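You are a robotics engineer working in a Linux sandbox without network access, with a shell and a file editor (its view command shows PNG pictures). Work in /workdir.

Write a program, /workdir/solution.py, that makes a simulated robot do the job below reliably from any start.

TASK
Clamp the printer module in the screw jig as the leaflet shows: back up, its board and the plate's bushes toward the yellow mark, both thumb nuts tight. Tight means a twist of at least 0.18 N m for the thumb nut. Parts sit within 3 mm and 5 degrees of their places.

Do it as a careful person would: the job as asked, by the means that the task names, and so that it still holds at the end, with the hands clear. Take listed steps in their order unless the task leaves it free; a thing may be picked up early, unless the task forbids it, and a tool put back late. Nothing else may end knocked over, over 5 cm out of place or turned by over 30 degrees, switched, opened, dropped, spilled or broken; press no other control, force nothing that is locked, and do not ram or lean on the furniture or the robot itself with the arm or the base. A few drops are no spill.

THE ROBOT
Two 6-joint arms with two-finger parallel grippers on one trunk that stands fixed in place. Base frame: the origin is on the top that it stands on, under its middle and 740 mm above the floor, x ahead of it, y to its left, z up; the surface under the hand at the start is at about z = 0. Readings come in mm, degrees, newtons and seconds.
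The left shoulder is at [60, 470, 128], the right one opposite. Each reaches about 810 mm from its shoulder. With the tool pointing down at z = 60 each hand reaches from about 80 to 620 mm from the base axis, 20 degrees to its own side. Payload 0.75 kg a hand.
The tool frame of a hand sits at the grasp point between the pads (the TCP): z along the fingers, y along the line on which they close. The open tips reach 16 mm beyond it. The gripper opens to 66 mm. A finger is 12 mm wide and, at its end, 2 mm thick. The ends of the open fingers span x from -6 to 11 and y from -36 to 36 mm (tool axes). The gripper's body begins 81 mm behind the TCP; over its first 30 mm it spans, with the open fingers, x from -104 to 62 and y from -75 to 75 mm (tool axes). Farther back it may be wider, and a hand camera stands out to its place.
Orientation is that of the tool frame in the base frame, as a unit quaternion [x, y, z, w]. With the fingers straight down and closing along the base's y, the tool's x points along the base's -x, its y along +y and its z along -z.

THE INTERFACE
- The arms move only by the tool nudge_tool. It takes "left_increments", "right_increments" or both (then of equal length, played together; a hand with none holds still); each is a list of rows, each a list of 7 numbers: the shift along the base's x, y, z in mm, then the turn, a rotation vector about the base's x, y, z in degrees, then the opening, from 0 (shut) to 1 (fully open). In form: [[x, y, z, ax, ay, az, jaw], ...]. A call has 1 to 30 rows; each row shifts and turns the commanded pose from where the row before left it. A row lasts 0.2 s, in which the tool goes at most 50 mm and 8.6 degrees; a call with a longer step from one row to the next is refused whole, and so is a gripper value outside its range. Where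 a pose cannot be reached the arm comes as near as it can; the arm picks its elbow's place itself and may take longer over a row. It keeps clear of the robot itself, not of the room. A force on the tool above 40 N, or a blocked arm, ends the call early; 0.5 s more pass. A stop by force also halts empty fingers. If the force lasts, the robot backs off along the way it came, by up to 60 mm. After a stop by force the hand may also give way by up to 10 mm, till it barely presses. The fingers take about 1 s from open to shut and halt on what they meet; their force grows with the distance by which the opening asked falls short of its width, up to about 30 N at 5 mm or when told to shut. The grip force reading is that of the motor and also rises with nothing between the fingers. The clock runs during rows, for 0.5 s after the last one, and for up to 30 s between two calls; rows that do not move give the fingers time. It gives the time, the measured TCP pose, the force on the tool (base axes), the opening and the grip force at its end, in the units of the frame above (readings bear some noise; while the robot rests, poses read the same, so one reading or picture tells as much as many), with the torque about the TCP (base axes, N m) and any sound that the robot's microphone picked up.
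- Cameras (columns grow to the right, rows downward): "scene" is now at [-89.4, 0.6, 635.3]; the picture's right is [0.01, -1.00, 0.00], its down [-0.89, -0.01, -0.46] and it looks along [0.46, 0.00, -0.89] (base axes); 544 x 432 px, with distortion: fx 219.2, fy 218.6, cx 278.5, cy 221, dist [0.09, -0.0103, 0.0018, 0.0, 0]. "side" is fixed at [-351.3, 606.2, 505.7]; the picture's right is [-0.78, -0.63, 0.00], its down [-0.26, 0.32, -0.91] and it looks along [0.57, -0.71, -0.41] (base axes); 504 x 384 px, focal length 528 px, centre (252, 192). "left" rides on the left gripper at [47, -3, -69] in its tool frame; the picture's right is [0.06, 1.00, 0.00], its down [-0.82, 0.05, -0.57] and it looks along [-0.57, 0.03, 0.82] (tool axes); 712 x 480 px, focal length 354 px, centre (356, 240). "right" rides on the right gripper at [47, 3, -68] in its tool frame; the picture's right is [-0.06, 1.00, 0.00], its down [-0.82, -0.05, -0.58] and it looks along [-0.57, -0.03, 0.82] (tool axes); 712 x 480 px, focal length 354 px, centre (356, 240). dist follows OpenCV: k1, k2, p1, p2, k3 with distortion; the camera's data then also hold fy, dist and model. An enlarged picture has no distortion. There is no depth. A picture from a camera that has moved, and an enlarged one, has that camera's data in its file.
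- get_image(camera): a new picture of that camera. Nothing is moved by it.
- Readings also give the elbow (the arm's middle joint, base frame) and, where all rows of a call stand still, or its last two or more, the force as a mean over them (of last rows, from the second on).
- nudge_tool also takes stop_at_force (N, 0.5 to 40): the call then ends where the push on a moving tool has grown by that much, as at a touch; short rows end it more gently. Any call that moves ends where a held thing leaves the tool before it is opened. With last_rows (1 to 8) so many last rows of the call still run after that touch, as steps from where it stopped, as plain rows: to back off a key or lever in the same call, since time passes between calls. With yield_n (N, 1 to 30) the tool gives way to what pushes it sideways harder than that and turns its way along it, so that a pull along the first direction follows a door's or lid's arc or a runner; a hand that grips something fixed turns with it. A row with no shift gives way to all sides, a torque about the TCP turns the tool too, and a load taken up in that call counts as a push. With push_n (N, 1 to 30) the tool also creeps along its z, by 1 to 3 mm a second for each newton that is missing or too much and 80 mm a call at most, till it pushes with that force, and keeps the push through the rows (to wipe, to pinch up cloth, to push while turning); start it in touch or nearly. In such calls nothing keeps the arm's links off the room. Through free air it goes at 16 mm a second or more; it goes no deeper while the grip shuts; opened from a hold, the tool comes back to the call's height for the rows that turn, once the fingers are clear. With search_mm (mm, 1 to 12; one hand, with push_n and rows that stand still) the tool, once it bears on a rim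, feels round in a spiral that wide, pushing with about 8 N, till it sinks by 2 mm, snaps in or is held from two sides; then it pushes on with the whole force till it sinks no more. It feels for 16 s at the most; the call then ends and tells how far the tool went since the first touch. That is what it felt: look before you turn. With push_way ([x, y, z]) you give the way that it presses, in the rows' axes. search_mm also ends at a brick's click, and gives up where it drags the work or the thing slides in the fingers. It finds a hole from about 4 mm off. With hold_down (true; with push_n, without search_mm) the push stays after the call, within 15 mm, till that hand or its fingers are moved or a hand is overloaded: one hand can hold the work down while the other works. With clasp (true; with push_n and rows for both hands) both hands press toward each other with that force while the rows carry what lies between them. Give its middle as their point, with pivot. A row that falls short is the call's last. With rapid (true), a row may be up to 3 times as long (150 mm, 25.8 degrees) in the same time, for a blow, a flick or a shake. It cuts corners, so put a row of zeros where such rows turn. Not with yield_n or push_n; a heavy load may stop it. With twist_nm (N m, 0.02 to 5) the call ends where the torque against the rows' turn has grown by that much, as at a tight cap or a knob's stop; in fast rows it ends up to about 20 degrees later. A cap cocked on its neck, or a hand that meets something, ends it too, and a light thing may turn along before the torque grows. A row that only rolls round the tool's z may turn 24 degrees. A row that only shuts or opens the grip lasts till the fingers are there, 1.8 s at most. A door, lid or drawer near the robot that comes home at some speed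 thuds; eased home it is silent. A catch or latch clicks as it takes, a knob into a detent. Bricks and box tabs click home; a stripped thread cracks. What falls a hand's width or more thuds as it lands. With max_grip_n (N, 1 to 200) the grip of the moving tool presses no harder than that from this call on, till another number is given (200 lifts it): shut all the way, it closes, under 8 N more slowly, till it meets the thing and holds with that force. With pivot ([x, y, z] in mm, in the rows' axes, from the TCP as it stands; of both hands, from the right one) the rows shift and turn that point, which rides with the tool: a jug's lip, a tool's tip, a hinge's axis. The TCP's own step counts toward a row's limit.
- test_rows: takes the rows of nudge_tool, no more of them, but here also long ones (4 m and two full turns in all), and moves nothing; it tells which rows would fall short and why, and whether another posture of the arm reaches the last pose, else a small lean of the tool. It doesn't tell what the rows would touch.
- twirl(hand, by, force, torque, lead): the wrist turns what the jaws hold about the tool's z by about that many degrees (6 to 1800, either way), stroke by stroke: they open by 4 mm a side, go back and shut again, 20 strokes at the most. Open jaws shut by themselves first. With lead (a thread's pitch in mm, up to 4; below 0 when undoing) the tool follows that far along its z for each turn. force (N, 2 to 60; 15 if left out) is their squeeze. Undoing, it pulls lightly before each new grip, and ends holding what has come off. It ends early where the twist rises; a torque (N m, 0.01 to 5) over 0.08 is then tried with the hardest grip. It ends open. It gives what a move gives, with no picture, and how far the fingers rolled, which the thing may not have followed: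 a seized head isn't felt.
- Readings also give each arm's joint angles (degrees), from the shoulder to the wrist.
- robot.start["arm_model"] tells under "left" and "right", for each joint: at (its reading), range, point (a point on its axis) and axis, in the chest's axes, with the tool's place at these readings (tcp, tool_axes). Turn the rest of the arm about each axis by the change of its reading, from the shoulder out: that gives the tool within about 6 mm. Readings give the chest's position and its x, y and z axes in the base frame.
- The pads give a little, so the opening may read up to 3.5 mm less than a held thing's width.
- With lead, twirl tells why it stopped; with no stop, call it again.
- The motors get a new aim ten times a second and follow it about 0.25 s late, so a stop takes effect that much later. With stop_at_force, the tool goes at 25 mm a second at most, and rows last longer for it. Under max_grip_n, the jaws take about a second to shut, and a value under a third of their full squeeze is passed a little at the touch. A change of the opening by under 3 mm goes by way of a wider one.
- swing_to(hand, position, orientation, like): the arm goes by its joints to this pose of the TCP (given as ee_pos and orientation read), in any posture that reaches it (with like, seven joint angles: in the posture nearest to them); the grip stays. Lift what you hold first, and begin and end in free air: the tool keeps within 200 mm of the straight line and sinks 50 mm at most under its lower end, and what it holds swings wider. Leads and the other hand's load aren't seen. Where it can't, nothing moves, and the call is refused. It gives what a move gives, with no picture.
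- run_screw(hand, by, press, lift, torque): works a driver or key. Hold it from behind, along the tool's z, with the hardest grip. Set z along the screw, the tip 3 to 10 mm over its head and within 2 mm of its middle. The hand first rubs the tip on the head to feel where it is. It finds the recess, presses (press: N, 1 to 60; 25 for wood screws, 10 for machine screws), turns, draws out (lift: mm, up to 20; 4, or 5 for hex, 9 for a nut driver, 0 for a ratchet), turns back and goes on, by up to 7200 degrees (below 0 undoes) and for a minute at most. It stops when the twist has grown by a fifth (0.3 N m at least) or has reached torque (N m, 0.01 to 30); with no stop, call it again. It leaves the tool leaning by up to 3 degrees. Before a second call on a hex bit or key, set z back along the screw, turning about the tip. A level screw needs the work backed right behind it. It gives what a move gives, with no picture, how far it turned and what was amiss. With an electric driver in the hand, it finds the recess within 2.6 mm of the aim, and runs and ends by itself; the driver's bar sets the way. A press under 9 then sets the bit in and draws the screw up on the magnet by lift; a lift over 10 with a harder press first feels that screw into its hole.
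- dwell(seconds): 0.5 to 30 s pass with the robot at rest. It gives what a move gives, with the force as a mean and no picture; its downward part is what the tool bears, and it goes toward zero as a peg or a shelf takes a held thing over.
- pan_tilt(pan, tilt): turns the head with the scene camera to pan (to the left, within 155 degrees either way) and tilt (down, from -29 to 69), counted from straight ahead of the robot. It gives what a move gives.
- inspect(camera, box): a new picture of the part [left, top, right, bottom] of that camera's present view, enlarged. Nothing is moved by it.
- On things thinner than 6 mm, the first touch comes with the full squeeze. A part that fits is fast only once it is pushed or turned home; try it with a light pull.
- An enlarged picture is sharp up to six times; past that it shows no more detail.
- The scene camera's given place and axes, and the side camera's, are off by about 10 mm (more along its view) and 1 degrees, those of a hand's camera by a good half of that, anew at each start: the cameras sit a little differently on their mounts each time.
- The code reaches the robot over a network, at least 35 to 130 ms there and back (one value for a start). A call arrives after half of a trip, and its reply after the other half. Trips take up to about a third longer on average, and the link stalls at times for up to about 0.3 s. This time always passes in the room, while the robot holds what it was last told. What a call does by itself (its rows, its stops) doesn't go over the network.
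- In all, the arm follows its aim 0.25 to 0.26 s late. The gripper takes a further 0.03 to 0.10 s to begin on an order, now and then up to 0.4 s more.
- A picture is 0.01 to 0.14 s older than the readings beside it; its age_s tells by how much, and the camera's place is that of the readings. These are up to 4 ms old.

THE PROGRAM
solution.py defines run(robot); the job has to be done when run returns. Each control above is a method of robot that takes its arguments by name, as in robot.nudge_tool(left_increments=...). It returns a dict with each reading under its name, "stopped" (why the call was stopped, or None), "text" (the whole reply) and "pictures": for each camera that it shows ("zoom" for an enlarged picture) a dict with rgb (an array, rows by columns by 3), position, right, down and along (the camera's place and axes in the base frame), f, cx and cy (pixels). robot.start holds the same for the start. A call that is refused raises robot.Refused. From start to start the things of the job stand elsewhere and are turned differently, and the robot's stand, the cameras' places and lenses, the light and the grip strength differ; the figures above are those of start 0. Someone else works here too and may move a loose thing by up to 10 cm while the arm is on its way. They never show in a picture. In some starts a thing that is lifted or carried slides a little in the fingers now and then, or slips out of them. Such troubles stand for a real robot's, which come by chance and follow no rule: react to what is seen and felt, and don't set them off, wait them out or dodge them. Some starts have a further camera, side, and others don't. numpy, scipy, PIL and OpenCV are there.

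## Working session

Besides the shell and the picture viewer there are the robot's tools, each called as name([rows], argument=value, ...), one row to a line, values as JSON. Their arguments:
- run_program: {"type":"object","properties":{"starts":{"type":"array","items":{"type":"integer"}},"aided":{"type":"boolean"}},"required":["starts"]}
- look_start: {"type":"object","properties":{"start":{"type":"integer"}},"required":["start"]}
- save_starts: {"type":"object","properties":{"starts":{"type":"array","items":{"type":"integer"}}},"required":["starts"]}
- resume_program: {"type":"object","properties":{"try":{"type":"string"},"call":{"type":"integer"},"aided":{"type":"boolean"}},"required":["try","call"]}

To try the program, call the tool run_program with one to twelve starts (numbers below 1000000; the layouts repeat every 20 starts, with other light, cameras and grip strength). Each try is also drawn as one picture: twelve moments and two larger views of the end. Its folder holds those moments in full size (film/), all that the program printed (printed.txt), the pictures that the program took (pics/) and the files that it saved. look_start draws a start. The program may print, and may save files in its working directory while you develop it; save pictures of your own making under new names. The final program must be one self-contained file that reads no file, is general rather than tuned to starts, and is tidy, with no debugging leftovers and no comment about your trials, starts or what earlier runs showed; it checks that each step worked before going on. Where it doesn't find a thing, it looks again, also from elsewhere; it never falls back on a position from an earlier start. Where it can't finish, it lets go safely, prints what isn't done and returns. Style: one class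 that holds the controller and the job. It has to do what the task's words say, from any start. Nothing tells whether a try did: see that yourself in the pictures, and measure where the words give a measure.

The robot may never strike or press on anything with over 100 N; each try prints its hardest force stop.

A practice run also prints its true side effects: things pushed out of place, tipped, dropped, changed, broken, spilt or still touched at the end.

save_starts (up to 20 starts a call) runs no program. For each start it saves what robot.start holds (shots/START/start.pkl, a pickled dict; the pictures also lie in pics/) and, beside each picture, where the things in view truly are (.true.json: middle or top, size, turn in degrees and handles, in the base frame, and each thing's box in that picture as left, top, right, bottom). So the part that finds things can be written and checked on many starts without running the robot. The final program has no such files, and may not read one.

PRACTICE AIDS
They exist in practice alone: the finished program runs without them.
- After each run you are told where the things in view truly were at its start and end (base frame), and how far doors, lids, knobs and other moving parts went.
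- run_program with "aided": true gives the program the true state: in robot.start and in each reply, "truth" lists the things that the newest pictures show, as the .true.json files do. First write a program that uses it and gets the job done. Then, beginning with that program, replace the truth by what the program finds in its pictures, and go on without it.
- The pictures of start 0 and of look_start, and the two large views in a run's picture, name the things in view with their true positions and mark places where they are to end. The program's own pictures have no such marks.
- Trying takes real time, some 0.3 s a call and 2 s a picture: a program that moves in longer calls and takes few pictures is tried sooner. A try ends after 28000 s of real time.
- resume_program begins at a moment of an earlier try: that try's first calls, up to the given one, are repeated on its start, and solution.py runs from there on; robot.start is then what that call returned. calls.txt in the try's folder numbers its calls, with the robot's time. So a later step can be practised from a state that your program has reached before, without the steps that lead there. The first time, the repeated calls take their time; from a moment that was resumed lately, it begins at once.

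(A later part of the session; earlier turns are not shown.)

View /workdir/w/m.png

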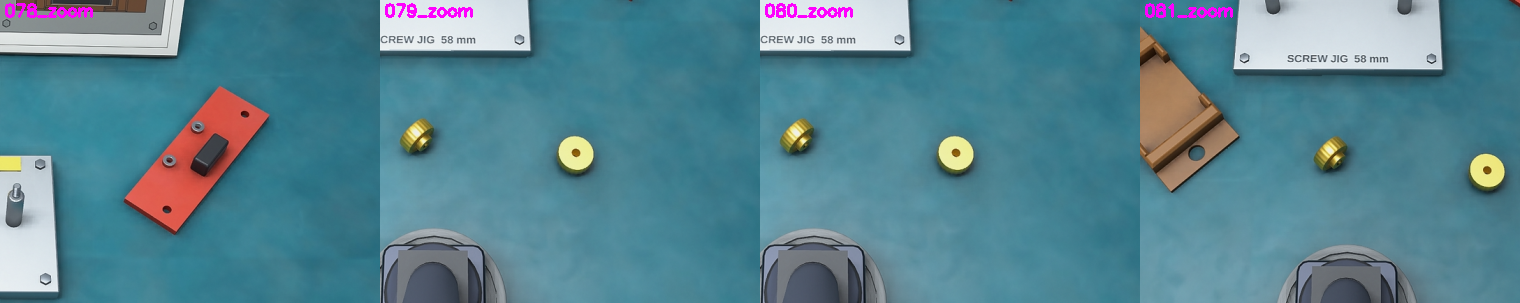

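run_program(starts=[157,117,114,119,29,160,163,165,169,178,174,166], aided=true)

```text
start 157: the program ran to its end; ended at 588 s after 354 calls; force stops 0; side effects: none; picture: runs/026_start157/film.png
truly, at the start (base frame, mm): module nest middle [205.0, 250.0, 11.0], turned -18.0 degrees; bare printer module middle [431.0, 126.0, 16.0], turned 54.0 degrees; guide plate middle [483.0, -328.0, 11.0], turned -104.0 degrees; thumb nut middle [141.0, -125.0, 8.0], turned 167.0 degrees; thumb nut middle [163.0, 33.0, 8.0], turned 12.0 degrees; screw jig leaflet middle [616.0, -8.0, 133.0], turned -94.0 degrees; top case middle [315.0, 450.0, 16.0], turned -88.0 degrees; pink display cloth middle [594.0, 388.0, 20.0]
truly, at the end (base frame, mm): module nest middle [315.0, -40.0, 23.0], turned 90.0 degrees; bare printer module middle [318.0, -42.0, 33.0], turned 90.0 degrees; guide plate middle [322.0, -40.0, 60.0], turned -90.0 degrees; thumb nut middle [315.0, -98.0, 63.0], turned -154.0 degrees; thumb nut middle [315.0, 18.0, 63.0], turned 89.0 degrees; top case middle [315.0, 450.0, 16.0], turned -88.0 degrees; solder reel middle [515.0, -460.0, 15.0], turned 130.0 degrees; display middle [365.0, 575.0, 5.0], turned -93.0 degrees; keypad middle [270.0, 575.0, 7.0], turned -85.0 degrees; printer cover middle [465.0, 560.0, 18.0], turned -86.0 degrees; pink display cloth middle [594.0, 388.0, 20.0]; solder reel middle [545.0, -550.0, 15.0], turned 90.0 degrees; solder reel middle [625.0, -490.0, 15.0], turned 170.0 degrees; bottom case middle [345.0, 710.0, 25.0], turned -90.0 degrees
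The module is clamped and both nuts are tight.
troubles []

start 117: the program ran to its end; ended at 638 s after 390 calls; force stops 0; side effects: none; picture: runs/026_start117/film.png
truly, at the start (base frame, mm): module nest middle [205.0, 250.0, 11.0], turned -18.0 degrees; bare printer module middle [431.0, 126.0, 16.0], turned 54.0 degrees; guide plate middle [483.0, -328.0, 11.0], turned -104.0 degrees; thumb nut middle [141.0, -125.0, 8.0], turned 167.0 degrees; thumb nut middle [163.0, 33.0, 8.0], turned 12.0 degrees; screw jig leaflet middle [616.0, -8.0, 133.0], turned -94.0 degrees; solder reel middle [515.0, -460.0, 15.0], turned 130.0 degrees; top case middle [315.0, 450.0, 16.0], turned -88.0 degrees; pink display cloth middle [594.0, 388.0, 20.0]; solder reel middle [545.0, -550.0, 15.0], turned 90.0 degrees; solder reel middle [625.0, -490.0, 15.0], turned 170.0 degrees
truly, at the end (base frame, mm): module nest middle [315.0, -40.0, 23.0], turned 90.0 degrees; bare printer module middle [317.0, -40.0, 33.0], turned 90.0 degrees; guide plate middle [322.0, -40.0, 60.0], turned -90.0 degrees; thumb nut middle [315.0, -98.0, 63.0], turned -125.0 degrees; thumb nut middle [315.0, 18.0, 63.0], turned 118.0 degrees; top case middle [315.0, 450.0, 16.0], turned -88.0 degrees; solder reel middle [515.0, -460.0, 15.0], turned 130.0 degrees; display middle [365.0, 575.0, 5.0], turned -93.0 degrees; keypad middle [270.0, 575.0, 7.0], turned -85.0 degrees; printer cover middle [465.0, 560.0, 18.0], turned -86.0 degrees; pink display cloth middle [594.0, 388.0, 20.0]; solder reel middle [545.0, -550.0, 15.0], turned 90.0 degrees; solder reel middle [625.0, -490.0, 15.0], turned 170.0 degrees; bottom case middle [345.0, 710.0, 25.0], turned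 -90.0 degrees
The module is clamped and both nuts are tight.
troubles ['the nut 2 is not where it was']

start 114: the program ran to its end; ended at 553 s after 342 calls; force stops 0; side effects: none; picture: runs/026_start114/film.png
truly, at the start (base frame, mm): module nest middle [257.0, 183.0, 11.0], turned -76.0 degrees; bare printer module middle [413.0, 117.0, 16.0], turned 69.0 degrees; guide plate middle [169.0, -314.0, 11.0], turned 13.0 degrees; thumb nut middle [395.0, -295.0, 8.0], turned -55.0 degrees; thumb nut middle [341.0, -226.0, 8.0], turned 165.0 degrees; solder reel middle [515.0, -510.0, 15.0], turned 130.0 degrees; screw jig leaflet middle [615.0, -57.0, 133.0], turned -89.0 degrees; solder reel middle [545.0, -600.0, 15.0], turned 90.0 degrees; solder reel middle [625.0, -540.0, 15.0], turned 170.0 degrees; top case middle [315.0, 400.0, 16.0], turned -88.0 degrees
truly, at the end (base frame, mm): module nest middle [315.0, -90.0, 23.0], turned 90.0 degrees; bare printer module middle [317.0, -89.0, 33.0], turned 90.0 degrees; guide plate middle [322.0, -89.0, 60.0], turned -90.0 degrees; thumb nut middle [315.0, -148.0, 63.0], turned 41.0 degrees; thumb nut middle [315.0, -32.0, 63.0], turned -123.0 degrees; top case middle [315.0, 400.0, 16.0], turned -88.0 degrees; display middle [365.0, 525.0, 5.0], turned -93.0 degrees; keypad middle [270.0, 525.0, 7.0], turned -85.0 degrees; printer cover middle [465.0, 510.0, 18.0], turned -86.0 degrees; solder reel middle [515.0, -510.0, 15.0], turned 130.0 degrees; pink display cloth middle [594.0, 338.0, 20.0]; bottom case middle [345.0, 660.0, 25.0], turned -90.0 degrees; solder reel middle [545.0, -600.0, 15.0], turned 90.0 degrees; solder reel middle [625.0, -540.0, 15.0], turned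 170.0 degrees; screw jig leaflet middle [615.0, -57.0, 133.0], turned -89.0 degrees; terminal leaflet middle [638.0, 660.0, 133.0], turned -90.0 degrees
The module is clamped and both nuts are tight.
troubles []

start 119: the program ran to its end; ended at 711 s after 461 calls; force stops 0; side effects: none; picture: runs/026_start119/film.png
truly, at the start (base frame, mm): module nest middle [94.0, 181.0, 11.0], turned 125.0 degrees; bare printer module middle [243.0, 102.0, 16.0], turned 108.0 degrees; guide plate middle [275.0, -447.0, 11.0], turned 82.0 degrees; thumb nut middle [250.0, -248.0, 8.0], turned -54.0 degrees; thumb nut middle [316.0, -22.0, 8.0], turned 148.0 degrees; printer cover middle [365.0, 510.0, 18.0], turned -86.0 degrees; solder reel middle [415.0, -510.0, 15.0], turned 130.0 degrees; terminal leaflet middle [538.0, 660.0, 133.0], turned -90.0 degrees; pink display cloth middle [494.0, 338.0, 20.0]; display middle [265.0, 525.0, 5.0], turned -93.0 degrees; top case middle [215.0, 400.0, 16.0], turned -88.0 degrees; solder reel middle [525.0, -540.0, 15.0], turned 170.0 degrees; solder reel middle [445.0, -600.0, 15.0], turned 90.0 degrees; keypad middle [170.0, 525.0, 7.0], turned -85.0 degrees; bottom case middle [245.0, 660.0, 25.0], turned -90.0 degrees; screw jig leaflet middle [504.0, -60.0, 133.0], turned -92.0 degrees
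truly, at the end (base frame, mm): module nest middle [215.0, -90.0, 23.0], turned 90.0 degrees; bare printer module middle [218.0, -91.0, 33.0], turned 90.0 degrees; guide plate middle [223.0, -89.0, 60.0], turned -90.0 degrees; thumb nut middle [215.0, -148.0, 63.0], turned 30.0 degrees; thumb nut middle [215.0, -32.0, 63.0], turned -122.0 degrees; printer cover middle [365.0, 510.0, 18.0], turned -86.0 degrees; top case middle [215.0, 400.0, 16.0], turned -88.0 degrees; solder reel middle [415.0, -510.0, 15.0], turned 130.0 degrees; pink display cloth middle [494.0, 338.0, 20.0]; display middle [265.0, 525.0, 5.0], turned -93.0 degrees; keypad middle [170.0, 525.0, 7.0], turned -85.0 degrees; solder reel middle [525.0, -540.0, 15.0], turned 170.0 degrees; solder reel middle [445.0, -600.0, 15.0], turned 90.0 degrees; terminal leaflet middle [538.0, 660.0, 133.0], turned -90.0 degrees; bottom case middle [245.0, 660.0, 25.0], turned -90.0 degrees; screw jig leaflet middle [504.0, -60.0, 133.0], turned -92.0 degrees
The module is clamped and both nuts are tight.
troubles ['the plate does not go into its place']

start 29: the program ran to its end; ended at 622 s after 394 calls; force stops 0; side effects: none; picture: runs/026_start29/film.png
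truly, at the start (base frame, mm): module nest middle [444.0, 35.0, 11.0], turned -79.0 degrees; bare printer module middle [347.0, 223.0, 16.0], turned 87.0 degrees; guide plate middle [282.0, -340.0, 11.0], turned 82.0 degrees; thumb nut middle [357.0, 134.0, 8.0], turned -85.0 degrees; thumb nut middle [180.0, -36.0, 8.0], turned 87.0 degrees; screw jig leaflet middle [630.0, 28.0, 133.0], turned -91.0 degrees; solder reel middle [515.0, -410.0, 15.0], turned 130.0 degrees
truly, at the end (base frame, mm): module nest middle [315.0, 10.0, 23.0], turned -90.0 degrees; bare printer module middle [317.0, 10.0, 33.0], turned 90.0 degrees; guide plate middle [323.0, 10.0, 60.0], turned -90.0 degrees; thumb nut middle [315.0, 68.0, 63.0], turned -2.0 degrees; thumb nut middle [315.0, -48.0, 63.0], turned 133.0 degrees; top case middle [315.0, 500.0, 16.0], turned -88.0 degrees; solder reel middle [515.0, -410.0, 15.0], turned 130.0 degrees; solder reel middle [545.0, -500.0, 15.0], turned 90.0 degrees; display middle [365.0, 625.0, 5.0], turned -93.0 degrees; pink display cloth middle [594.0, 438.0, 20.0]; keypad middle [270.0, 625.0, 7.0], turned -85.0 degrees; printer cover middle [465.0, 610.0, 18.0], turned -86.0 degrees; solder reel middle [625.0, -440.0, 15.0], turned 170.0 degrees; bottom case middle [345.0, 760.0, 25.0], turned -90.0 degrees
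The module is clamped and both nuts are tight.
troubles ['the nest is not in the hand as it should be', 'the left arm was stopped']

start 160: the program ran to its end; ended at 609 s after 393 calls; force stops 0; side effects: none; picture: runs/026_start160/film.png
truly, at the start (base frame, mm): module nest middle [175.0, 164.0, 11.0], turned -137.0 degrees; bare printer module middle [300.0, 241.0, 16.0], turned 87.0 degrees; guide plate middle [329.0, -197.0, 11.0], turned -39.0 degrees; thumb nut middle [115.0, -110.0, 8.0], turned 167.0 degrees; thumb nut middle [367.0, -41.0, 8.0], turned 12.0 degrees; screw jig leaflet middle [531.0, 17.0, 133.0], turned -91.0 degrees; solder reel middle [465.0, -410.0, 15.0], turned 130.0 degrees; pink display cloth middle [544.0, 438.0, 20.0]; top case middle [265.0, 500.0, 16.0], turned -88.0 degrees
truly, at the end (base frame, mm): module nest middle [265.0, 10.0, 23.0], turned -90.0 degrees; bare printer module middle [268.0, 12.0, 33.0], turned 90.0 degrees; guide plate middle [272.0, 10.0, 60.0], turned -90.0 degrees; thumb nut middle [265.0, 68.0, 63.0], turned -120.0 degrees; thumb nut middle [265.0, -48.0, 63.0], turned 45.0 degrees; solder reel middle [465.0, -410.0, 15.0], turned 130.0 degrees; top case middle [265.0, 500.0, 16.0], turned -88.0 degrees; pink display cloth middle [544.0, 438.0, 20.0]; solder reel middle [495.0, -500.0, 15.0], turned 90.0 degrees; printer cover middle [415.0, 610.0, 18.0], turned -86.0 degrees; solder reel middle [575.0, -440.0, 15.0], turned 170.0 degrees; display middle [315.0, 625.0, 5.0], turned -93.0 degrees; keypad middle [220.0, 625.0, 7.0], turned -85.0 degrees; screw jig leaflet middle [531.0, 17.0, 133.0], turned -91.0 degrees
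The module is clamped and both nuts are tight.
troubles ['the nest is not where it was', 'the right arm was stopped']

start 163: the program ran to its end; ended at 617 s after 373 calls; force stops 0; side effects: none; picture: runs/026_start163/film.png
truly, at the start (base frame, mm): module nest middle [124.0, 164.0, 11.0], turned 31.0 degrees; bare printer module middle [308.0, 234.0, 16.0], turned 98.0 degrees; guide plate middle [371.0, -293.0, 11.0], turned -91.0 degrees; thumb nut middle [367.0, -37.0, 8.0], turned 35.0 degrees; thumb nut middle [302.0, -234.0, 8.0], turned -59.0 degrees; screw jig leaflet middle [547.0, 16.0, 133.0], turned -94.0 degrees; solder reel middle [465.0, -410.0, 15.0], turned 130.0 degrees; solder reel middle [575.0, -440.0, 15.0], turned 170.0 degrees; solder reel middle [495.0, -500.0, 15.0], turned 90.0 degrees; pink display cloth middle [544.0, 438.0, 20.0]
truly, at the end (base frame, mm): module nest middle [265.0, 10.0, 23.0], turned 90.0 degrees; bare printer module middle [268.0, 12.0, 33.0], turned 90.0 degrees; guide plate middle [273.0, 10.0, 60.0], turned -90.0 degrees; thumb nut middle [265.0, 68.0, 63.0], turned 77.0 degrees; thumb nut middle [265.0, -48.0, 63.0], turned 46.0 degrees; solder reel middle [465.0, -410.0, 15.0], turned 130.0 degrees; top case middle [265.0, 500.0, 16.0], turned -88.0 degrees; solder reel middle [495.0, -500.0, 15.0], turned 90.0 degrees; pink display cloth middle [544.0, 438.0, 20.0]; printer cover middle [415.0, 610.0, 18.0], turned -86.0 degrees; solder reel middle [575.0, -440.0, 15.0], turned 170.0 degrees; display middle [315.0, 625.0, 5.0], turned -93.0 degrees; keypad middle [220.0, 625.0, 7.0], turned -85.0 degrees; screw jig leaflet middle [547.0, 16.0, 133.0], turned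 -94.0 degrees; bottom case middle [295.0, 760.0, 25.0], turned -90.0 degrees
The module is clamped and both nuts are tight.
troubles []

start 165: the program ran to its end; ended at 542 s after 340 calls; force stops 0; side effects: none; picture: runs/026_start165/film.png
truly, at the start (base frame, mm): module nest middle [224.0, 147.0, 11.0], turned 37.0 degrees; bare printer module middle [437.0, 140.0, 16.0], turned 76.0 degrees; guide plate middle [419.0, -169.0, 11.0], turned 114.0 degrees; thumb nut middle [444.0, 44.0, 8.0], turned -86.0 degrees; thumb nut middle [322.0, -150.0, 8.0], turned -79.0 degrees; screw jig leaflet middle [617.0, 38.0, 133.0], turned -92.0 degrees; solder reel middle [515.0, -410.0, 15.0], turned 130.0 degrees; top case middle [315.0, 500.0, 16.0], turned -88.0 degrees
truly, at the end (base frame, mm): module nest middle [315.0, 10.0, 23.0], turned 90.0 degrees; bare printer module middle [318.0, 10.0, 33.0], turned 90.0 degrees; guide plate middle [322.0, 10.0, 60.0], turned -90.0 degrees; thumb nut middle [315.0, 68.0, 63.0], turned 7.0 degrees; thumb nut middle [315.0, -48.0, 63.0], turned -4.0 degrees; top case middle [315.0, 500.0, 16.0], turned -88.0 degrees; solder reel middle [515.0, -410.0, 15.0], turned 130.0 degrees; solder reel middle [545.0, -500.0, 15.0], turned 90.0 degrees; pink display cloth middle [594.0, 438.0, 20.0]; display middle [365.0, 625.0, 5.0], turned -93.0 degrees; printer cover middle [465.0, 610.0, 18.0], turned -86.0 degrees; keypad middle [270.0, 625.0, 7.0], turned -85.0 degrees; solder reel middle [625.0, -440.0, 15.0], turned 170.0 degrees; bottom case middle [345.0, 760.0, 25.0], turned -90.0 degrees
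The module is clamped and both nuts are tight.
troubles []

start 169: the program ran to its end; ended at 660 s after 406 calls; force stops 0; side effects: none; picture: runs/026_start169/film.png
truly, at the start (base frame, mm): module nest middle [444.0, 35.0, 11.0], turned -79.0 degrees; bare printer module middle [347.0, 223.0, 16.0], turned 87.0 degrees; guide plate middle [282.0, -339.0, 11.0], turned 82.0 degrees; thumb nut middle [357.0, 134.0, 8.0], turned -85.0 degrees; thumb nut middle [180.0, -36.0, 8.0], turned 87.0 degrees; screw jig leaflet middle [630.0, 28.0, 133.0], turned -90.0 degrees; solder reel middle [515.0, -410.0, 15.0], turned 130.0 degrees
truly, at the end (base frame, mm): module nest middle [315.0, 10.0, 23.0], turned -90.0 degrees; bare printer module middle [319.0, 8.0, 33.0], turned 90.0 degrees; guide plate middle [323.0, 11.0, 60.0], turned -90.0 degrees; thumb nut middle [315.0, 68.0, 63.0], turned -7.0 degrees; thumb nut middle [315.0, -48.0, 63.0], turned 132.0 degrees; top case middle [315.0, 500.0, 16.0], turned -88.0 degrees; solder reel middle [515.0, -410.0, 15.0], turned 130.0 degrees; solder reel middle [545.0, -500.0, 15.0], turned 90.0 degrees; pink display cloth middle [594.0, 438.0, 20.0]; display middle [365.0, 625.0, 5.0], turned -93.0 degrees; printer cover middle [465.0, 610.0, 18.0], turned -86.0 degrees; keypad middle [270.0, 625.0, 7.0], turned -85.0 degrees; solder reel middle [625.0, -440.0, 15.0], turned 170.0 degrees; bottom case middle [345.0, 760.0, 25.0], turned -90.0 degrees
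The module is clamped and both nuts are tight.
troubles []

start 178: the program ran to its end; ended at 605 s after 380 calls; force stops 0; side effects: none; picture: runs/026_start178/film.png
truly, at the start (base frame, mm): module nest middle [268.0, 347.0, 11.0], turned 128.0 degrees; bare printer module middle [298.0, 170.0, 16.0], turned 68.0 degrees; guide plate middle [444.0, -73.0, 11.0], turned -112.0 degrees; thumb nut middle [455.0, 86.0, 8.0], turned -137.0 degrees; thumb nut middle [397.0, 87.0, 8.0], turned 99.0 degrees; top case middle [315.0, 500.0, 16.0], turned -88.0 degrees; screw jig leaflet middle [624.0, 10.0, 133.0], turned -90.0 degrees; pink display cloth middle [594.0, 438.0, 20.0]; printer cover middle [465.0, 610.0, 18.0], turned -86.0 degrees; display middle [365.0, 625.0, 5.0], turned -93.0 degrees; keypad middle [270.0, 625.0, 7.0], turned -85.0 degrees; solder reel middle [515.0, -410.0, 15.0], turned 130.0 degrees
truly, at the end (base frame, mm): module nest middle [315.0, 10.0, 23.0], turned 90.0 degrees; bare printer module middle [319.0, 11.0, 33.0], turned 90.0 degrees; guide plate middle [323.0, 10.0, 60.0], turned -90.0 degrees; thumb nut middle [315.0, 68.0, 63.0], turned -86.0 degrees; thumb nut middle [315.0, -48.0, 63.0], turned 54.0 degrees; top case middle [315.0, 500.0, 16.0], turned -88.0 degrees; solder reel middle [515.0, -410.0, 15.0], turned 130.0 degrees; solder reel middle [545.0, -500.0, 15.0], turned 90.0 degrees; pink display cloth middle [594.0, 438.0, 20.0]; display middle [365.0, 625.0, 5.0], turned -93.0 degrees; printer cover middle [465.0, 610.0, 18.0], turned -86.0 degrees; keypad middle [270.0, 625.0, 7.0], turned -85.0 degrees; solder reel middle [625.0, -440.0, 15.0], turned 170.0 degrees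; bottom case middle [345.0, 760.0, 25.0], turned -90.0 degrees
The module is clamped and both nuts are tight.
troubles []

start 174: the program ran to its end; ended at 655 s after 413 calls; force stops 0; side effects: none; picture: runs/026_start174/film.png
truly, at the start (base frame, mm): module nest middle [257.0, 183.0, 11.0], turned -76.0 degrees; bare printer module middle [413.0, 117.0, 16.0], turned 69.0 degrees; guide plate middle [169.0, -314.0, 11.0], turned 13.0 degrees; thumb nut middle [395.0, -295.0, 8.0], turned -55.0 degrees; thumb nut middle [341.0, -226.0, 8.0], turned 165.0 degrees; screw jig leaflet middle [615.0, -57.0, 133.0], turned -89.0 degrees; top case middle [315.0, 400.0, 16.0], turned -88.0 degrees; solder reel middle [515.0, -510.0, 15.0], turned 130.0 degrees; pink display cloth middle [594.0, 338.0, 20.0]
truly, at the end (base frame, mm): module nest middle [316.0, -90.0, 23.0], turned 90.0 degrees; bare printer module middle [318.0, -91.0, 33.0], turned 90.0 degrees; guide plate middle [322.0, -90.0, 60.0], turned -90.0 degrees; thumb nut middle [315.0, -148.0, 63.0], turned 45.0 degrees; thumb nut middle [315.0, -32.0, 63.0], turned -90.0 degrees; top case middle [315.0, 400.0, 16.0], turned -88.0 degrees; display middle [365.0, 525.0, 5.0], turned -93.0 degrees; keypad middle [270.0, 525.0, 7.0], turned -85.0 degrees; printer cover middle [465.0, 510.0, 18.0], turned -86.0 degrees; solder reel middle [515.0, -510.0, 15.0], turned 130.0 degrees; pink display cloth middle [594.0, 338.0, 20.0]; bottom case middle [345.0, 660.0, 25.0], turned -90.0 degrees; solder reel middle [545.0, -600.0, 15.0], turned 90.0 degrees; solder reel middle [625.0, -540.0, 15.0], turned 170.0 degrees; terminal leaflet middle [638.0, 660.0, 133.0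], turned -90.0 degrees; screw jig leaflet middle [615.0, -57.0, 133.0], turned -89.0 degrees
The module is clamped and both nuts are tight.
troubles []

start 166: the program ran to its end; ended at 572 s after 352 calls; force stops 0; side effects: none; picture: runs/026_start166/film.png
truly, at the start (base frame, mm): module nest middle [110.0, 156.0, 11.0], turned 87.0 degrees; bare printer module middle [334.0, 184.0, 16.0], turned 62.0 degrees; guide plate middle [183.0, -161.0, 11.0], turned 161.0 degrees; thumb nut middle [187.0, 127.0, 8.0], turned 52.0 degrees; thumb nut middle [395.0, -173.0, 8.0], turned -177.0 degrees; screw jig leaflet middle [566.0, -49.0, 133.0], turned -90.0 degrees; pink display cloth middle [544.0, 388.0, 20.0]; top case middle [265.0, 450.0, 16.0], turned -88.0 degrees; printer cover middle [415.0, 560.0, 18.0], turned -86.0 degrees; solder reel middle [465.0, -460.0, 15.0], turned 130.0 degrees; display middle [315.0, 575.0, 5.0], turned -93.0 degrees; keypad middle [220.0, 575.0, 7.0], turned -85.0 degrees
truly, at the end (base frame, mm): module nest middle [265.0, -40.0, 23.0], turned 90.0 degrees; bare printer module middle [268.0, -40.0, 33.0], turned 90.0 degrees; guide plate middle [273.0, -40.0, 60.0], turned -90.0 degrees; thumb nut middle [265.0, 18.0, 63.0], turned 120.0 degrees; thumb nut middle [265.0, -98.0, 63.0], turned -95.0 degrees; top case middle [265.0, 450.0, 16.0], turned -88.0 degrees; solder reel middle [465.0, -460.0, 15.0], turned 130.0 degrees; printer cover middle [415.0, 560.0, 18.0], turned -86.0 degrees; pink display cloth middle [544.0, 388.0, 20.0]; display middle [315.0, 575.0, 5.0], turned -93.0 degrees; solder reel middle [495.0, -550.0, 15.0], turned 90.0 degrees; keypad middle [220.0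, 575.0, 7.0], turned -85.0 degrees; solder reel middle [575.0, -490.0, 15.0], turned 170.0 degrees; bottom case middle [295.0, 710.0, 25.0], turned -90.0 degrees; screw jig leaflet middle [566.0, -49.0, 133.0], turned -90.0 degrees; terminal leaflet middle [589.0, 710.0, 133.0], turned -90.0 degrees
The module is clamped and both nuts are tight.
troubles []
```

```bash
cd /workdir && for s in 157 117 114 119 29 160 163 165 169 178 174 166; do echo == $s; grep -E "STOPPED|TROUBLE|placed module|blocked|leant" runs/026_start$s/notes.txt | cut -c1-200; done
```

```text
== 157
[124|181] placed module True [ 1.68 -0.12  0.77 -0.01 -0.2   0.13]
[254|408] STOPPED stopped in row 13 (right hand): the torque grew by the amount asked; the commanded pose is now the measured one
[343|573] STOPPED stopped in row 13 (left hand): the torque grew by the amount asked; the commanded pose is now the measured one
== 117
[98|142] placed module False [ 1.62 -0.86  1.48  0.48  0.3   0.02]
[107|159] placed module False [ 2.18 -0.67  0.84  0.12 -0.2  -0.04]
[150|219] placed module True [ 0.21 -0.45  0.93 -0.17 -0.79  0.1 ]
[274|436] STOPPED stopped in row 13 (left hand): the torque grew by the amount asked; the commanded pose is now the measured one
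[283|453] TROUBLE the nut 2 is not where it was
[377|622] STOPPED stopped in row 13 (right hand): the torque grew by the amount asked; the commanded pose is now the measured one
== 114
[108|153] placed module True [-0.83 -0.87  0.32 -0.52  0.27  0.1 ]
[237|377] STOPPED stopped in row 14 (right hand): the torque grew by the amount asked; the commanded pose is now the measured one
[331|538] STOPPED stopped in row 13 (right hand): the torque grew by the amount asked; the commanded pose is now the measured one
== 119
[104|143] placed module True [ 0.97  0.09  0.38  0.08 -0.08 -0.06]
[137|196] blocked [-0.89  0.69 17.37  0.23  0.13  0.12]
[142|202] blocked [-0.99  0.68 17.45  0.19  0.16  0.05]
[151|214] blocked [-1.36  0.35 17.55 -0.07  0.26 -0.07]
[160|226] blocked [-0.73  0.4  17.44 -0.41 -0.37 -0.16]
[171|240] blocked [-1.66  0.92 17.42 -0.41 -0.16 -0.03]
[185|258] blocked [-0.41 -0.66 17.57  0.09 -0.11  0.19]
[195|271] blocked [-0.62  0.45 17.52 -0.01 -0.42 -0.08]
[196|272] TROUBLE the plate does not go into its place
[349|527] STOPPED stopped in row 14 (right hand): the torque grew by the amount asked; the commanded pose is now the measured one
[448|694] STOPPED stopped in row 14 (right hand): the torque grew by the amount asked; the commanded pose is now the measured one
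== 29
[36|47] TROUBLE the nest is not in the hand as it should be
[37|48] STOPPED stopped in row 2 (left hand): the held thing left the tool; the commanded pose is now the measured one
[37|48] TROUBLE the left arm was stopped
[149|202] placed module True [-0.29 -0.53  1.44  0.05 -0.    0.05]
[292|448] STOPPED stopped in row 13 (left hand): the torque grew by the amount asked; the commanded pose is now the measured one
[383|608] STOPPED stopped in row 13 (right hand): the torque grew by the amount asked; the commanded pose is now the measured one
== 160
[26|35] TROUBLE the nest is not where it was
[119|164] placed module False [-1.89  0.14  0.83 -0.34  0.37  0.11]
[126|171] placed module True [-1.75  0.24  0.72 -0.16  0.33  0.1 ]
[146|201] STOPPED stopped (right hand): the held thing left the tool; the commanded pose is now the measured one
[146|201] TROUBLE the right arm was stopped
[285|426] STOPPED stopped in row 14 (right hand): the torque grew by the amount asked; the commanded pose is now the measured one
[382|595] STOPPED stopped in row 12 (left hand): the torque grew by the amount asked; the commanded pose is now the measured one
== 163
[98|140] placed module True [-1.49 -0.17  0.09 -0.09  0.13  0.03]
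[230|370] STOPPED stopped in row 14 (right hand): the torque grew by the amount asked; the commanded pose is now the measured one
[362|602] STOPPED stopped in row 13 (left hand): the torque grew by the amount asked; the commanded pose is now the measured one
== 165
[106|143] placed module True [-0.51  0.31  1.09  0.24  0.47  0.  ]
[237|366] STOPPED stopped in row 15 (right hand): the torque grew by the amount asked; the commanded pose is now the measured one
[329|528] STOPPED stopped in row 13 (left hand): the torque grew by the amount asked; the commanded pose is now the measured one
== 169
[118|170] placed module False [ 2.33  1.23  1.19 -0.22  0.72 -0.32]
[126|178] placed module False [ 2.48  1.3   0.99 -0.12  0.51 -0.32]
[170|240] placed module True [ 1.59  1.37  1.05  0.09  0.05 -0.03]
[301|474] STOPPED stopped in row 14 (right hand): the torque grew by the amount asked; the commanded pose is now the measured one
[395|646] STOPPED stopped in row 13 (left hand): the torque grew by the amount asked; the commanded pose is now the measured one
== 178
[106|145] placed module True [-1.18  0.84  0.95 -0.16  0.16 -0.01]
[236|364] STOPPED stopped in row 12 (left hand): the torque grew by the amount asked; the commanded pose is now the measured one
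[369|591] STOPPED stopped in row 13 (right hand): the torque grew by the amount asked; the commanded pose is now the measured one
== 174
[145|210] placed module False [ 2.89  0.75  0.49 -0.35  0.29 -0.06]
[154|227] placed module False [ 2.64  0.95  0.64 -0.15  0.03 -0.06]
[181|264] placed module True [ 1.01  0.17  0.82  0.18 -0.36  0.13]
[309|478] STOPPED stopped in row 13 (right hand): the torque grew by the amount asked; the commanded pose is now the measured one
[400|639] STOPPED stopped in row 13 (right hand): the torque grew by the amount asked; the commanded pose is now the measured one
== 166
[114|157] placed module True [-0.79  0.33  1.22  0.03  0.82  0.14]
[147|211] blocked [-1.16  0.79 12.47 -0.38 -0.16 -0.1 ]
[250|395] STOPPED stopped in row 16 (left hand): the torque grew by the amount asked; the commanded pose is now the measured one
[341|558] STOPPED stopped in row 13 (right hand): the torque grew by the amount asked; the commanded pose is now the measured one
```

```bash
cd /workdir && for s in 157 160 163 169; do echo == $s; n=$(grep "placed module" runs/026_start$s/notes.txt | tail -1 | awk -F'[][|]' '{print $2}'); awk -F'[][|]' -v a=$((n-17)) -v b=$n '$2>=a && $2<=b' runs/026_start$s/notes.txt | cut -c1-190; done
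```

```text
== 157
[107|156]   see module l sup 0.92 n 332 sur 0.1 [ 0.   -0.02  0.02 -0.04  0.03  0.03] 
[107|156]   see+ module l sup 0.92 n 332 sur 0.04 [ 0.   -0.02  0.02 -0.04  0.04  0.03] 
[107|156]   see jig l sup 1.0 n 119 sur 0.39 [-0.22 -0.31 -0.43 -0.06 -0.11  0.09] 
[107|156]   true [('module', [317.0, -40.0, 52.0], 90.0, 180)] est [307.97 -43.4   35.87] off [ 0.04 -0.64 19.37 -0.03  0.28  0.26]
[108|159]     trim [ 0.   -0.15 -0.21 -0.26] -> [-0.37  0.5  20.47  0.34  0.28 -0.2 ] -1.19 [-4.2, 8.7, -3.3]
[109|160]     trim [ 0.    0.08 -0.21  0.  ] -> [ 0.6   0.49 21.    0.34  0.12 -0.2 ] -1.39 [-4.5, 7.5, -2.0]
[110|162]     dip  [0.4 0.  0.  0. ] -> [ 0.02 -0.12 15.15  0.02  0.61 -0.22] -0.22 [-8.8, 15.9, -1.8]
[111|163]     dip  [0.32 0.   0.   0.  ] -> [-1.13 -0.22 10.09 -0.28  1.27 -0.33] -0.36 [-6.6, 11.8, 0.0]
[112|164]     step l 4.2 left [ 0.58  0.99 -0.07 -0.06 -0.21  0.23] lag [-0.15 -3.24  0.5   0.08 -0.71 -0.05] F [11.0, -19.3, -1.9]
[113|166]     step l 4.3 left [-0.42  0.48 -1.59  0.36  0.16  0.05] lag [-0.12 -2.66 -0.32 -0.17  0.08  0.23] F [9.4, -17.2, -1.8]
[114|167]     dip  [0.36 0.   0.   0.  ] -> [ 0.58 -0.04  1.15 -0.07  0.05 -0.07] -0.16 [-4.6, 9.6, 3.1]
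[115|169]     dip  [0.12 0.   0.   0.  ] -> [ 0.68  0.06  1.15 -0.07  0.05 -0.07] 0.08 [-4.6, 9.1, 2.7]
[116|170]     dip  [0.12 0.   0.   0.  ] -> [ 0.78  0.06  1.05 -0.07  0.05 -0.07] 0.17 [0.5, -1.1, 7.9]
[117|172]     dip  [0.11 0.   0.   0.  ] -> [ 0.91  0.03  1.06 -0.15 -0.03 -0.07] 0.28 [1.7, -1.8, 8.8]
[118|173]     dip  [0.11 0.   0.   0.  ] -> [ 1.17  0.03  1.08 -0.16 -0.19  0.01] 0.46 [-6.1, 11.4, 4.0]
[119|174]     dip  [0.11 0.   0.   0.  ] -> [ 1.52 -0.12  0.99 -0.32 -0.35  0.  ] 0.56 [0.6, -0.9, 10.6]
[119|174]   slid in [ 1.52 -0.12  0.99 -0.32 -0.35  0.  ]
[121|177] grip left 66 -> 66.1 0.0
[122|179]     step l 20.0 left [-0.31  1.81 -1.73 -0.08 -0.23  0.17] lag [ 0.01 -3.5   0.31 -0.3  -0.49  0.24] F [0.0, -1.1, -6.5]
[123|181]     step l 49.3 left [ 0.1  -0.53 -3.66  0.03  0.29 -0.04] lag [-0.07 -2.73 -0.87  0.13  0.14 -0.01] F [1.5, -0.4, -7.1]
[124|181]   see jig l sup 0.96 n 269 sur 1.03 [-0.13  0.25 -1.42  0.14 -0.28  0.07] 
[124|181]   see module l sup 0.96 n 221 sur 0.46 [ 0.04  0.04 -0.44  0.46  0.2   0.15] 
[124|181] placed module True [ 1.68 -0.12  0.77 -0.01 -0.2   0.13]
[124|181] PLAN plate [ 464.46 -332.59    0.  ] right cost 0.06 grasp [ 0.   3.4 26. ] [-0. -1. -0.] to jig [ 0.   0.  49.5] 0.6s
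== 160
[109|152]     dip  [0.46 0.   0.   0.  ] -> [-0.4  -0.23 13.99 -0.23  0.82  0.09] -0.29 [-5.0, 11.1, -0.3]
[110|153]     dip  [0.23 0.   0.   0.  ] -> [-1.3  -0.07 11.17 -0.32  1.06  0.1 ] 0.01 [-4.5, 8.7, -0.1]
[111|154]     step l 4.7 left [ 0.37  0.55  1.39 -0.13 -0.39  0.14] lag [ 0.04 -3.14  0.61 -0.06 -0.53  0.01] F [8.3, -18.8, -1.5]
[112|155]     step l 3.3 left [0.13 0.09 0.09 0.24 0.04 0.07] lag [ 0.05 -2.56 -0.13 -0.13  0.17  0.28] F [7.9, -18.5, -2.3]
[113|157]     dip  [0.22 0.   0.   0.  ] -> [-1.32 -0.38  1.06 -0.22  0.15 -0.09] 0.07 [-4.3, 6.7, 5.0]
[114|158]     dip  [0.12 0.   0.   0.  ] -> [-1.28 -0.27  0.91 -0.39  0.14 -0.1 ] 0.11 [-5.5, 11.9, 3.1]
[114|158]   slid in [-1.28 -0.27  0.91 -0.39  0.14 -0.1 ]
[116|160] grip left 66 -> 65.9 0.1
[117|162]     step l 20.0 left [-0.69 -0.15  0.42 -0.14  0.13  0.29] lag [ 0.04 -2.87 -0.71  0.05  0.15  0.39] F [-1.0, 1.1, -7.0]
[118|164]     step l 49.4 left [-0.73  0.13 -0.36 -0.09  0.05 -0.13] lag [ 0.08 -2.94 -0.49  0.02 -0.01  0.08] F [0.2, 0.5, -6.4]
[119|164]   see jig l sup 0.98 n 302 sur 0.49 [-0.56  0.04 -0.42  0.13  0.02  0.14] 
[119|164]   see module l sup 0.93 n 237 sur 0.38 [-0.35  0.29 -0.31  0.22  0.26  0.1 ] 
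[119|164] placed module False [-1.89  0.14  0.83 -0.34  0.37  0.11]
[119|164] PLAN module [267.64  14.89  17.33] left cost 0.0 grasp [ 3.4  2.3 25. ] [-1.  0. -0.] to jig [ 0.   0.  16.5] 0.5s
[121|167]     step l 69.0 left [ 0.02 -0.31  0.19 -0.   -0.09  0.19] lag [-0.11 -2.56  0.04 -0.18  0.16  0.02] F [7.7, -15.4, 2.2]
[122|167]   see jig l sup 0.98 n 239 sur 0.7 [-1.19  0.11 -0.5  -0.01  0.03  0.09] 
[122|167]   see module l sup 0.93 n 151 sur 0.23 [-0.02  0.04 -0.1   0.14  0.08  0.03] 
[123|169]     step l 66.9 left [-0.29 -0.5   1.23 -0.06 -0.03 -0.02] lag [ 0.16 -0.23 -0.09 -0.13 -0.04  0.21] F [-0.2, 0.0, 3.9]
[124|169]   see jig l sup 0.98 n 285 sur 0.63 [ 0.81 -0.3   0.29  0.03 -0.28 -0.1 ] 
[124|169]   see module l sup 0.89 n 188 sur 0.35 [ 0.05  0.15 -0.07  0.2  -0.04 -0.05] 
[124|169]   see+ module l sup 0.89 n 187 sur 0.07 [-0.06  0.18  0.03  0.33  0.08 -0.07] 
[125|171]     step l 39.6 left [-0.92 -1.86  1.3  -0.28 -0.1  -0.09] lag [ 0.29 -0.24 -0.95 -0.1  -0.19  0.27] F [-6.7, 15.8, -0.7]
[126|171]   see jig l sup 0.93 n 313 sur 0.46 [ 0.38  0.02  0.42 -0.03 -0.21  0.03] 
[126|171]   see module l sup 0.9 n 290 sur 0.33 [ 0.2   0.03 -0.06  0.   -0.18  0.02] 
[126|171]   see+ module l sup 0.9 n 287 sur 0.07 [ 0.24  0.03 -0.09 -0.   -0.24  0.01] 
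[126|171] placed module True [-1.75  0.24  0.72 -0.16  0.33  0.1 ]
== 163
[82|120]     step l 194.9 left [-0.33  0.89  0.74 -0.2   0.09 -0.29] lag [ 0.07 -0.43 -0.54  0.3   0.18 -0.18] F [-4.3, 14.2, -2.5]
[83|120]   see module l sup 0.95 n 462 sur 0.37 [-0.14  0.02  0.09  0.12  0.16  0.05] 
[83|120]   see jig l sup 0.8 n 84 sur 1.66 [-2.38 -5.45 -1.82 -0.36  0.28 -0.42] 
[83|120]   true [('module', [215.0, 63.0, 105.0], 91.0, 179)] est [206.9   53.69  87.94] off [-52.56 -52.74  71.45   0.6   -0.07   0.7 ]
[84|123]     step l 108.7 left [ 1.32  0.15  0.74 -0.08 -0.   -0.35] lag [-0.28 -0.19 -0.98  0.23  0.41 -0.66] F [-9.6, 13.3, -3.4]
[85|123]   see module l sup 0.99 n 475 sur 0.13 [ 0.01  0.03 -0.    0.07  0.04  0.02] 
[85|123]   see jig l sup 0.96 n 106 sur 0.78 [ 0.35  1.38 -0.21  0.25 -0.13 -0.06] 
[85|123]   true [('module', [321.0, 68.0, 94.0], 90.0, 180)] est [312.67  56.76  77.47] off [-57.84  52.87  60.94  -0.17   0.25   0.39]
[86|126]     step l 78.4 left [ 0.41 -0.47  0.85 -0.22 -0.07  0.1 ] lag [ 0.08 -0.31 -0.85  0.25  0.2   0.14] F [-7.7, 16.6, -3.7]
[87|126]   see module l sup 0.97 n 462 sur 0.06 [-0.01  0.02 -0.01  0.03  0.   -0.01] 
[87|126]   see jig l sup 0.0 n 0 sur 0.0 [0. 0. 0. 0. 0. 0.] BAD
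[87|126]   true [('module', [269.0, 10.0, 95.0], 90.0, 180)] est [258.06   0.71  77.17] off [-0.5  -0.38 60.66 -0.05  0.22 -0.11]
[88|128]     step l 39.7 left [ 0.11  0.21  1.48 -0.31 -0.09  0.28] lag [ 0.03 -0.65  0.46  0.27 -0.62 -0.08] F [1.3, -4.1, 3.9]
[89|128]   see module l sup 0.99 n 461 sur 0.07 [-0.02 -0.01  0.03  0.02 -0.    0.02] 
[89|128]   see jig l sup 0.99 n 145 sur 0.74 [-0.94 -0.35 -1.21 -0.05 -0.05 -0.04] 
[89|128]   true [('module', [268.0, 9.0, 54.0], 90.0, 180)] est [258.55  -0.36  37.24] off [ 0.9   0.16 20.72 -0.01  0.22 -0.22]
[90|130]     dip  [0.45 0.   0.   0.  ] -> [ 0.8   0.14 17.7  -0.09  0.46 -0.38] 0.08 [-1.1, 0.3, 3.7]
[91|131]     dip  [0.45 0.   0.   0.  ] -> [ 0.58  0.03 14.29 -0.17  0.54 -0.38] 0.3 [0.8, -3.0, 5.0]
[92|133]     dip  [0.26 0.   0.   0.  ] -> [-0.78 -0.53  7.85 -0.33  1.03 -0.37] 0.07 [-4.8, 12.3, -0.5]
[93|134]     step l 5.9 left [ 0.31 -0.67  1.85 -0.08 -0.14 -0.03] lag [-0.15 -2.63 -0.05  0.12 -0.22  0.15] F [6.9, -15.2, -2.0]
[93|134]   slid in [-0.67 -0.35  0.16 -0.14  0.07  0.03]
[95|137] grip left 66 -> 66.0 0.0
[96|139]     step l 20.0 left [ 0.32 -0.22  1.62  0.01 -0.02  0.06] lag [-0.03 -2.58 -1.13 -0.01  0.58  0.17] F [1.0, 0.5, -7.5]
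[97|140]     step l 52.8 left [ 0.47  0.45  0.12  0.01 -0.04  0.04] lag [-0.08 -2.63 -0.87 -0.05  0.37  0.1 ] F [-0.1, 0.3, -6.5]
[98|140]   see jig l sup 0.94 n 298 sur 1.08 [ 0.3  -0.95 -0.57  0.23 -0.36  0.09] 
[98|140]   see module l sup 0.91 n 224 sur 0.22 [-0.1  -0.03 -0.2   0.21 -0.08  0.03] 
[98|140]   see+ module l sup 0.91 n 231 sur 0.09 [-0.12  0.04 -0.09  0.46 -0.22  0.03] 
[98|140] placed module True [-1.49 -0.17  0.09 -0.09  0.13  0.03]
[98|140] PLAN plate [ 349.39 -304.69   -0.01] right cost 0.09 grasp [ 0.   3.4 26. ] [-0. -1. -0.] to jig [ 0.   0.  49.5] 0.4s
== 169
[153|217]     dip  [0.13 0.   0.   0.  ] -> [ 0.06  0.58 12.36  0.23  0.43 -0.05] 0.03 [0.2, 0.2, 2.5]
[154|218]     step l 5.2 left [-0.54 -0.21  0.19 -0.11  0.09  0.01] lag [-0.18 -0.49  0.16  0.23 -0.37 -0.25] F [1.6, -4.7, 2.9]
[155|220]     step l 5.0 left [-1.25  0.94 -0.52  0.05  0.1  -0.01] lag [-0.13 -0.67  0.57  0.16 -0.49 -0.23] F [1.1, -2.5, 3.4]
[156|221]     dip  [0.27 0.   0.   0.  ] -> [0.6  1.2  1.51 0.18 0.03 0.02] 0.26 [-5.4, 10.0, 2.8]
[157|222]     dip  [0.16 0.   0.   0.  ] -> [ 0.93  1.17  1.12  0.1  -0.05  0.02] 0.37 [3.0, -7.3, 9.4]
[158|224]     dip  [0.12 0.   0.   0.  ] -> [ 1.07  1.15  1.23  0.02 -0.13  0.02] 0.5 [-3.9, 5.2, 7.2]
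[159|225]     dip  [0.13 0.   0.   0.  ] -> [ 1.31  1.14  1.13  0.02  0.03 -0.06] 0.45 [-8.6, 13.8, 5.5]
[160|227]     dip  [0.12 0.   0.   0.  ] -> [ 1.45  1.12  1.14 -0.06 -0.06 -0.06] 0.58 [-7.8, 12.1, 4.2]
[161|228]     dip  [0.12 0.   0.   0.  ] -> [ 1.45  1.12  1.14 -0.06 -0.06 -0.06] 0.7 [-5.9, 10.4, 6.8]
[162|230]     dip  [0.12 0.   0.   0.  ] -> [ 1.55  1.12  1.04 -0.06 -0.06 -0.06] 0.8 [1.2, -1.5, 10.0]
[163|231]     dip  [0.11 0.   0.   0.  ] -> [ 1.65  1.12  1.04 -0.06 -0.06 -0.06] 0.89 [-3.6, 7.7, 9.3]
[164|233]     dip  [0.11 0.   0.   0.  ] -> [ 1.75  1.12  1.04 -0.06 -0.06 -0.06] 0.98 [-4.2, 6.3, 10.3]
[165|234]     dip  [0.11 0.   0.   0.  ] -> [ 1.95  1.12  1.24 -0.06 -0.06 -0.06] 1.06 [0.6, -2.5, 14.9]
[165|234]   slid in [ 1.95  1.12  1.24 -0.06 -0.06 -0.06]
[167|236] grip left 66 -> 66.1 0.1
[168|238]     step l 20.0 left [-0.31  0.35 -0.16 -0.15 -0.18 -0.06] lag [ 0.06 -2.89 -0.17 -0.11 -0.27 -0.06] F [-0.7, 1.6, -6.0]
[169|240]     step l 50.4 left [-0.17 -1.23  2.58  0.09  0.22 -0.01] lag [ 0.08 -2.27 -1.91  0.04  1.11  0.12] F [-0.9, 1.7, -6.7]
[170|240]   see jig l sup 0.98 n 256 sur 0.68 [ 0.24 -0.14 -0.67  0.11 -0.23  0.05] 
[170|240]   see module l sup 0.94 n 241 sur 0.34 [-0.32  0.32 -0.26  0.24  0.14  0.06] 
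[170|240] placed module True [ 1.59  1.37  1.05  0.09  0.05 -0.03]
[170|240] PLAN plate [ 280.73 -344.1     0.01] right cost 1.63 grasp [ 0.   3.4 26. ] [-0. -1. -0.] to jig [ 0.   0.  49.5] 0.5s
```

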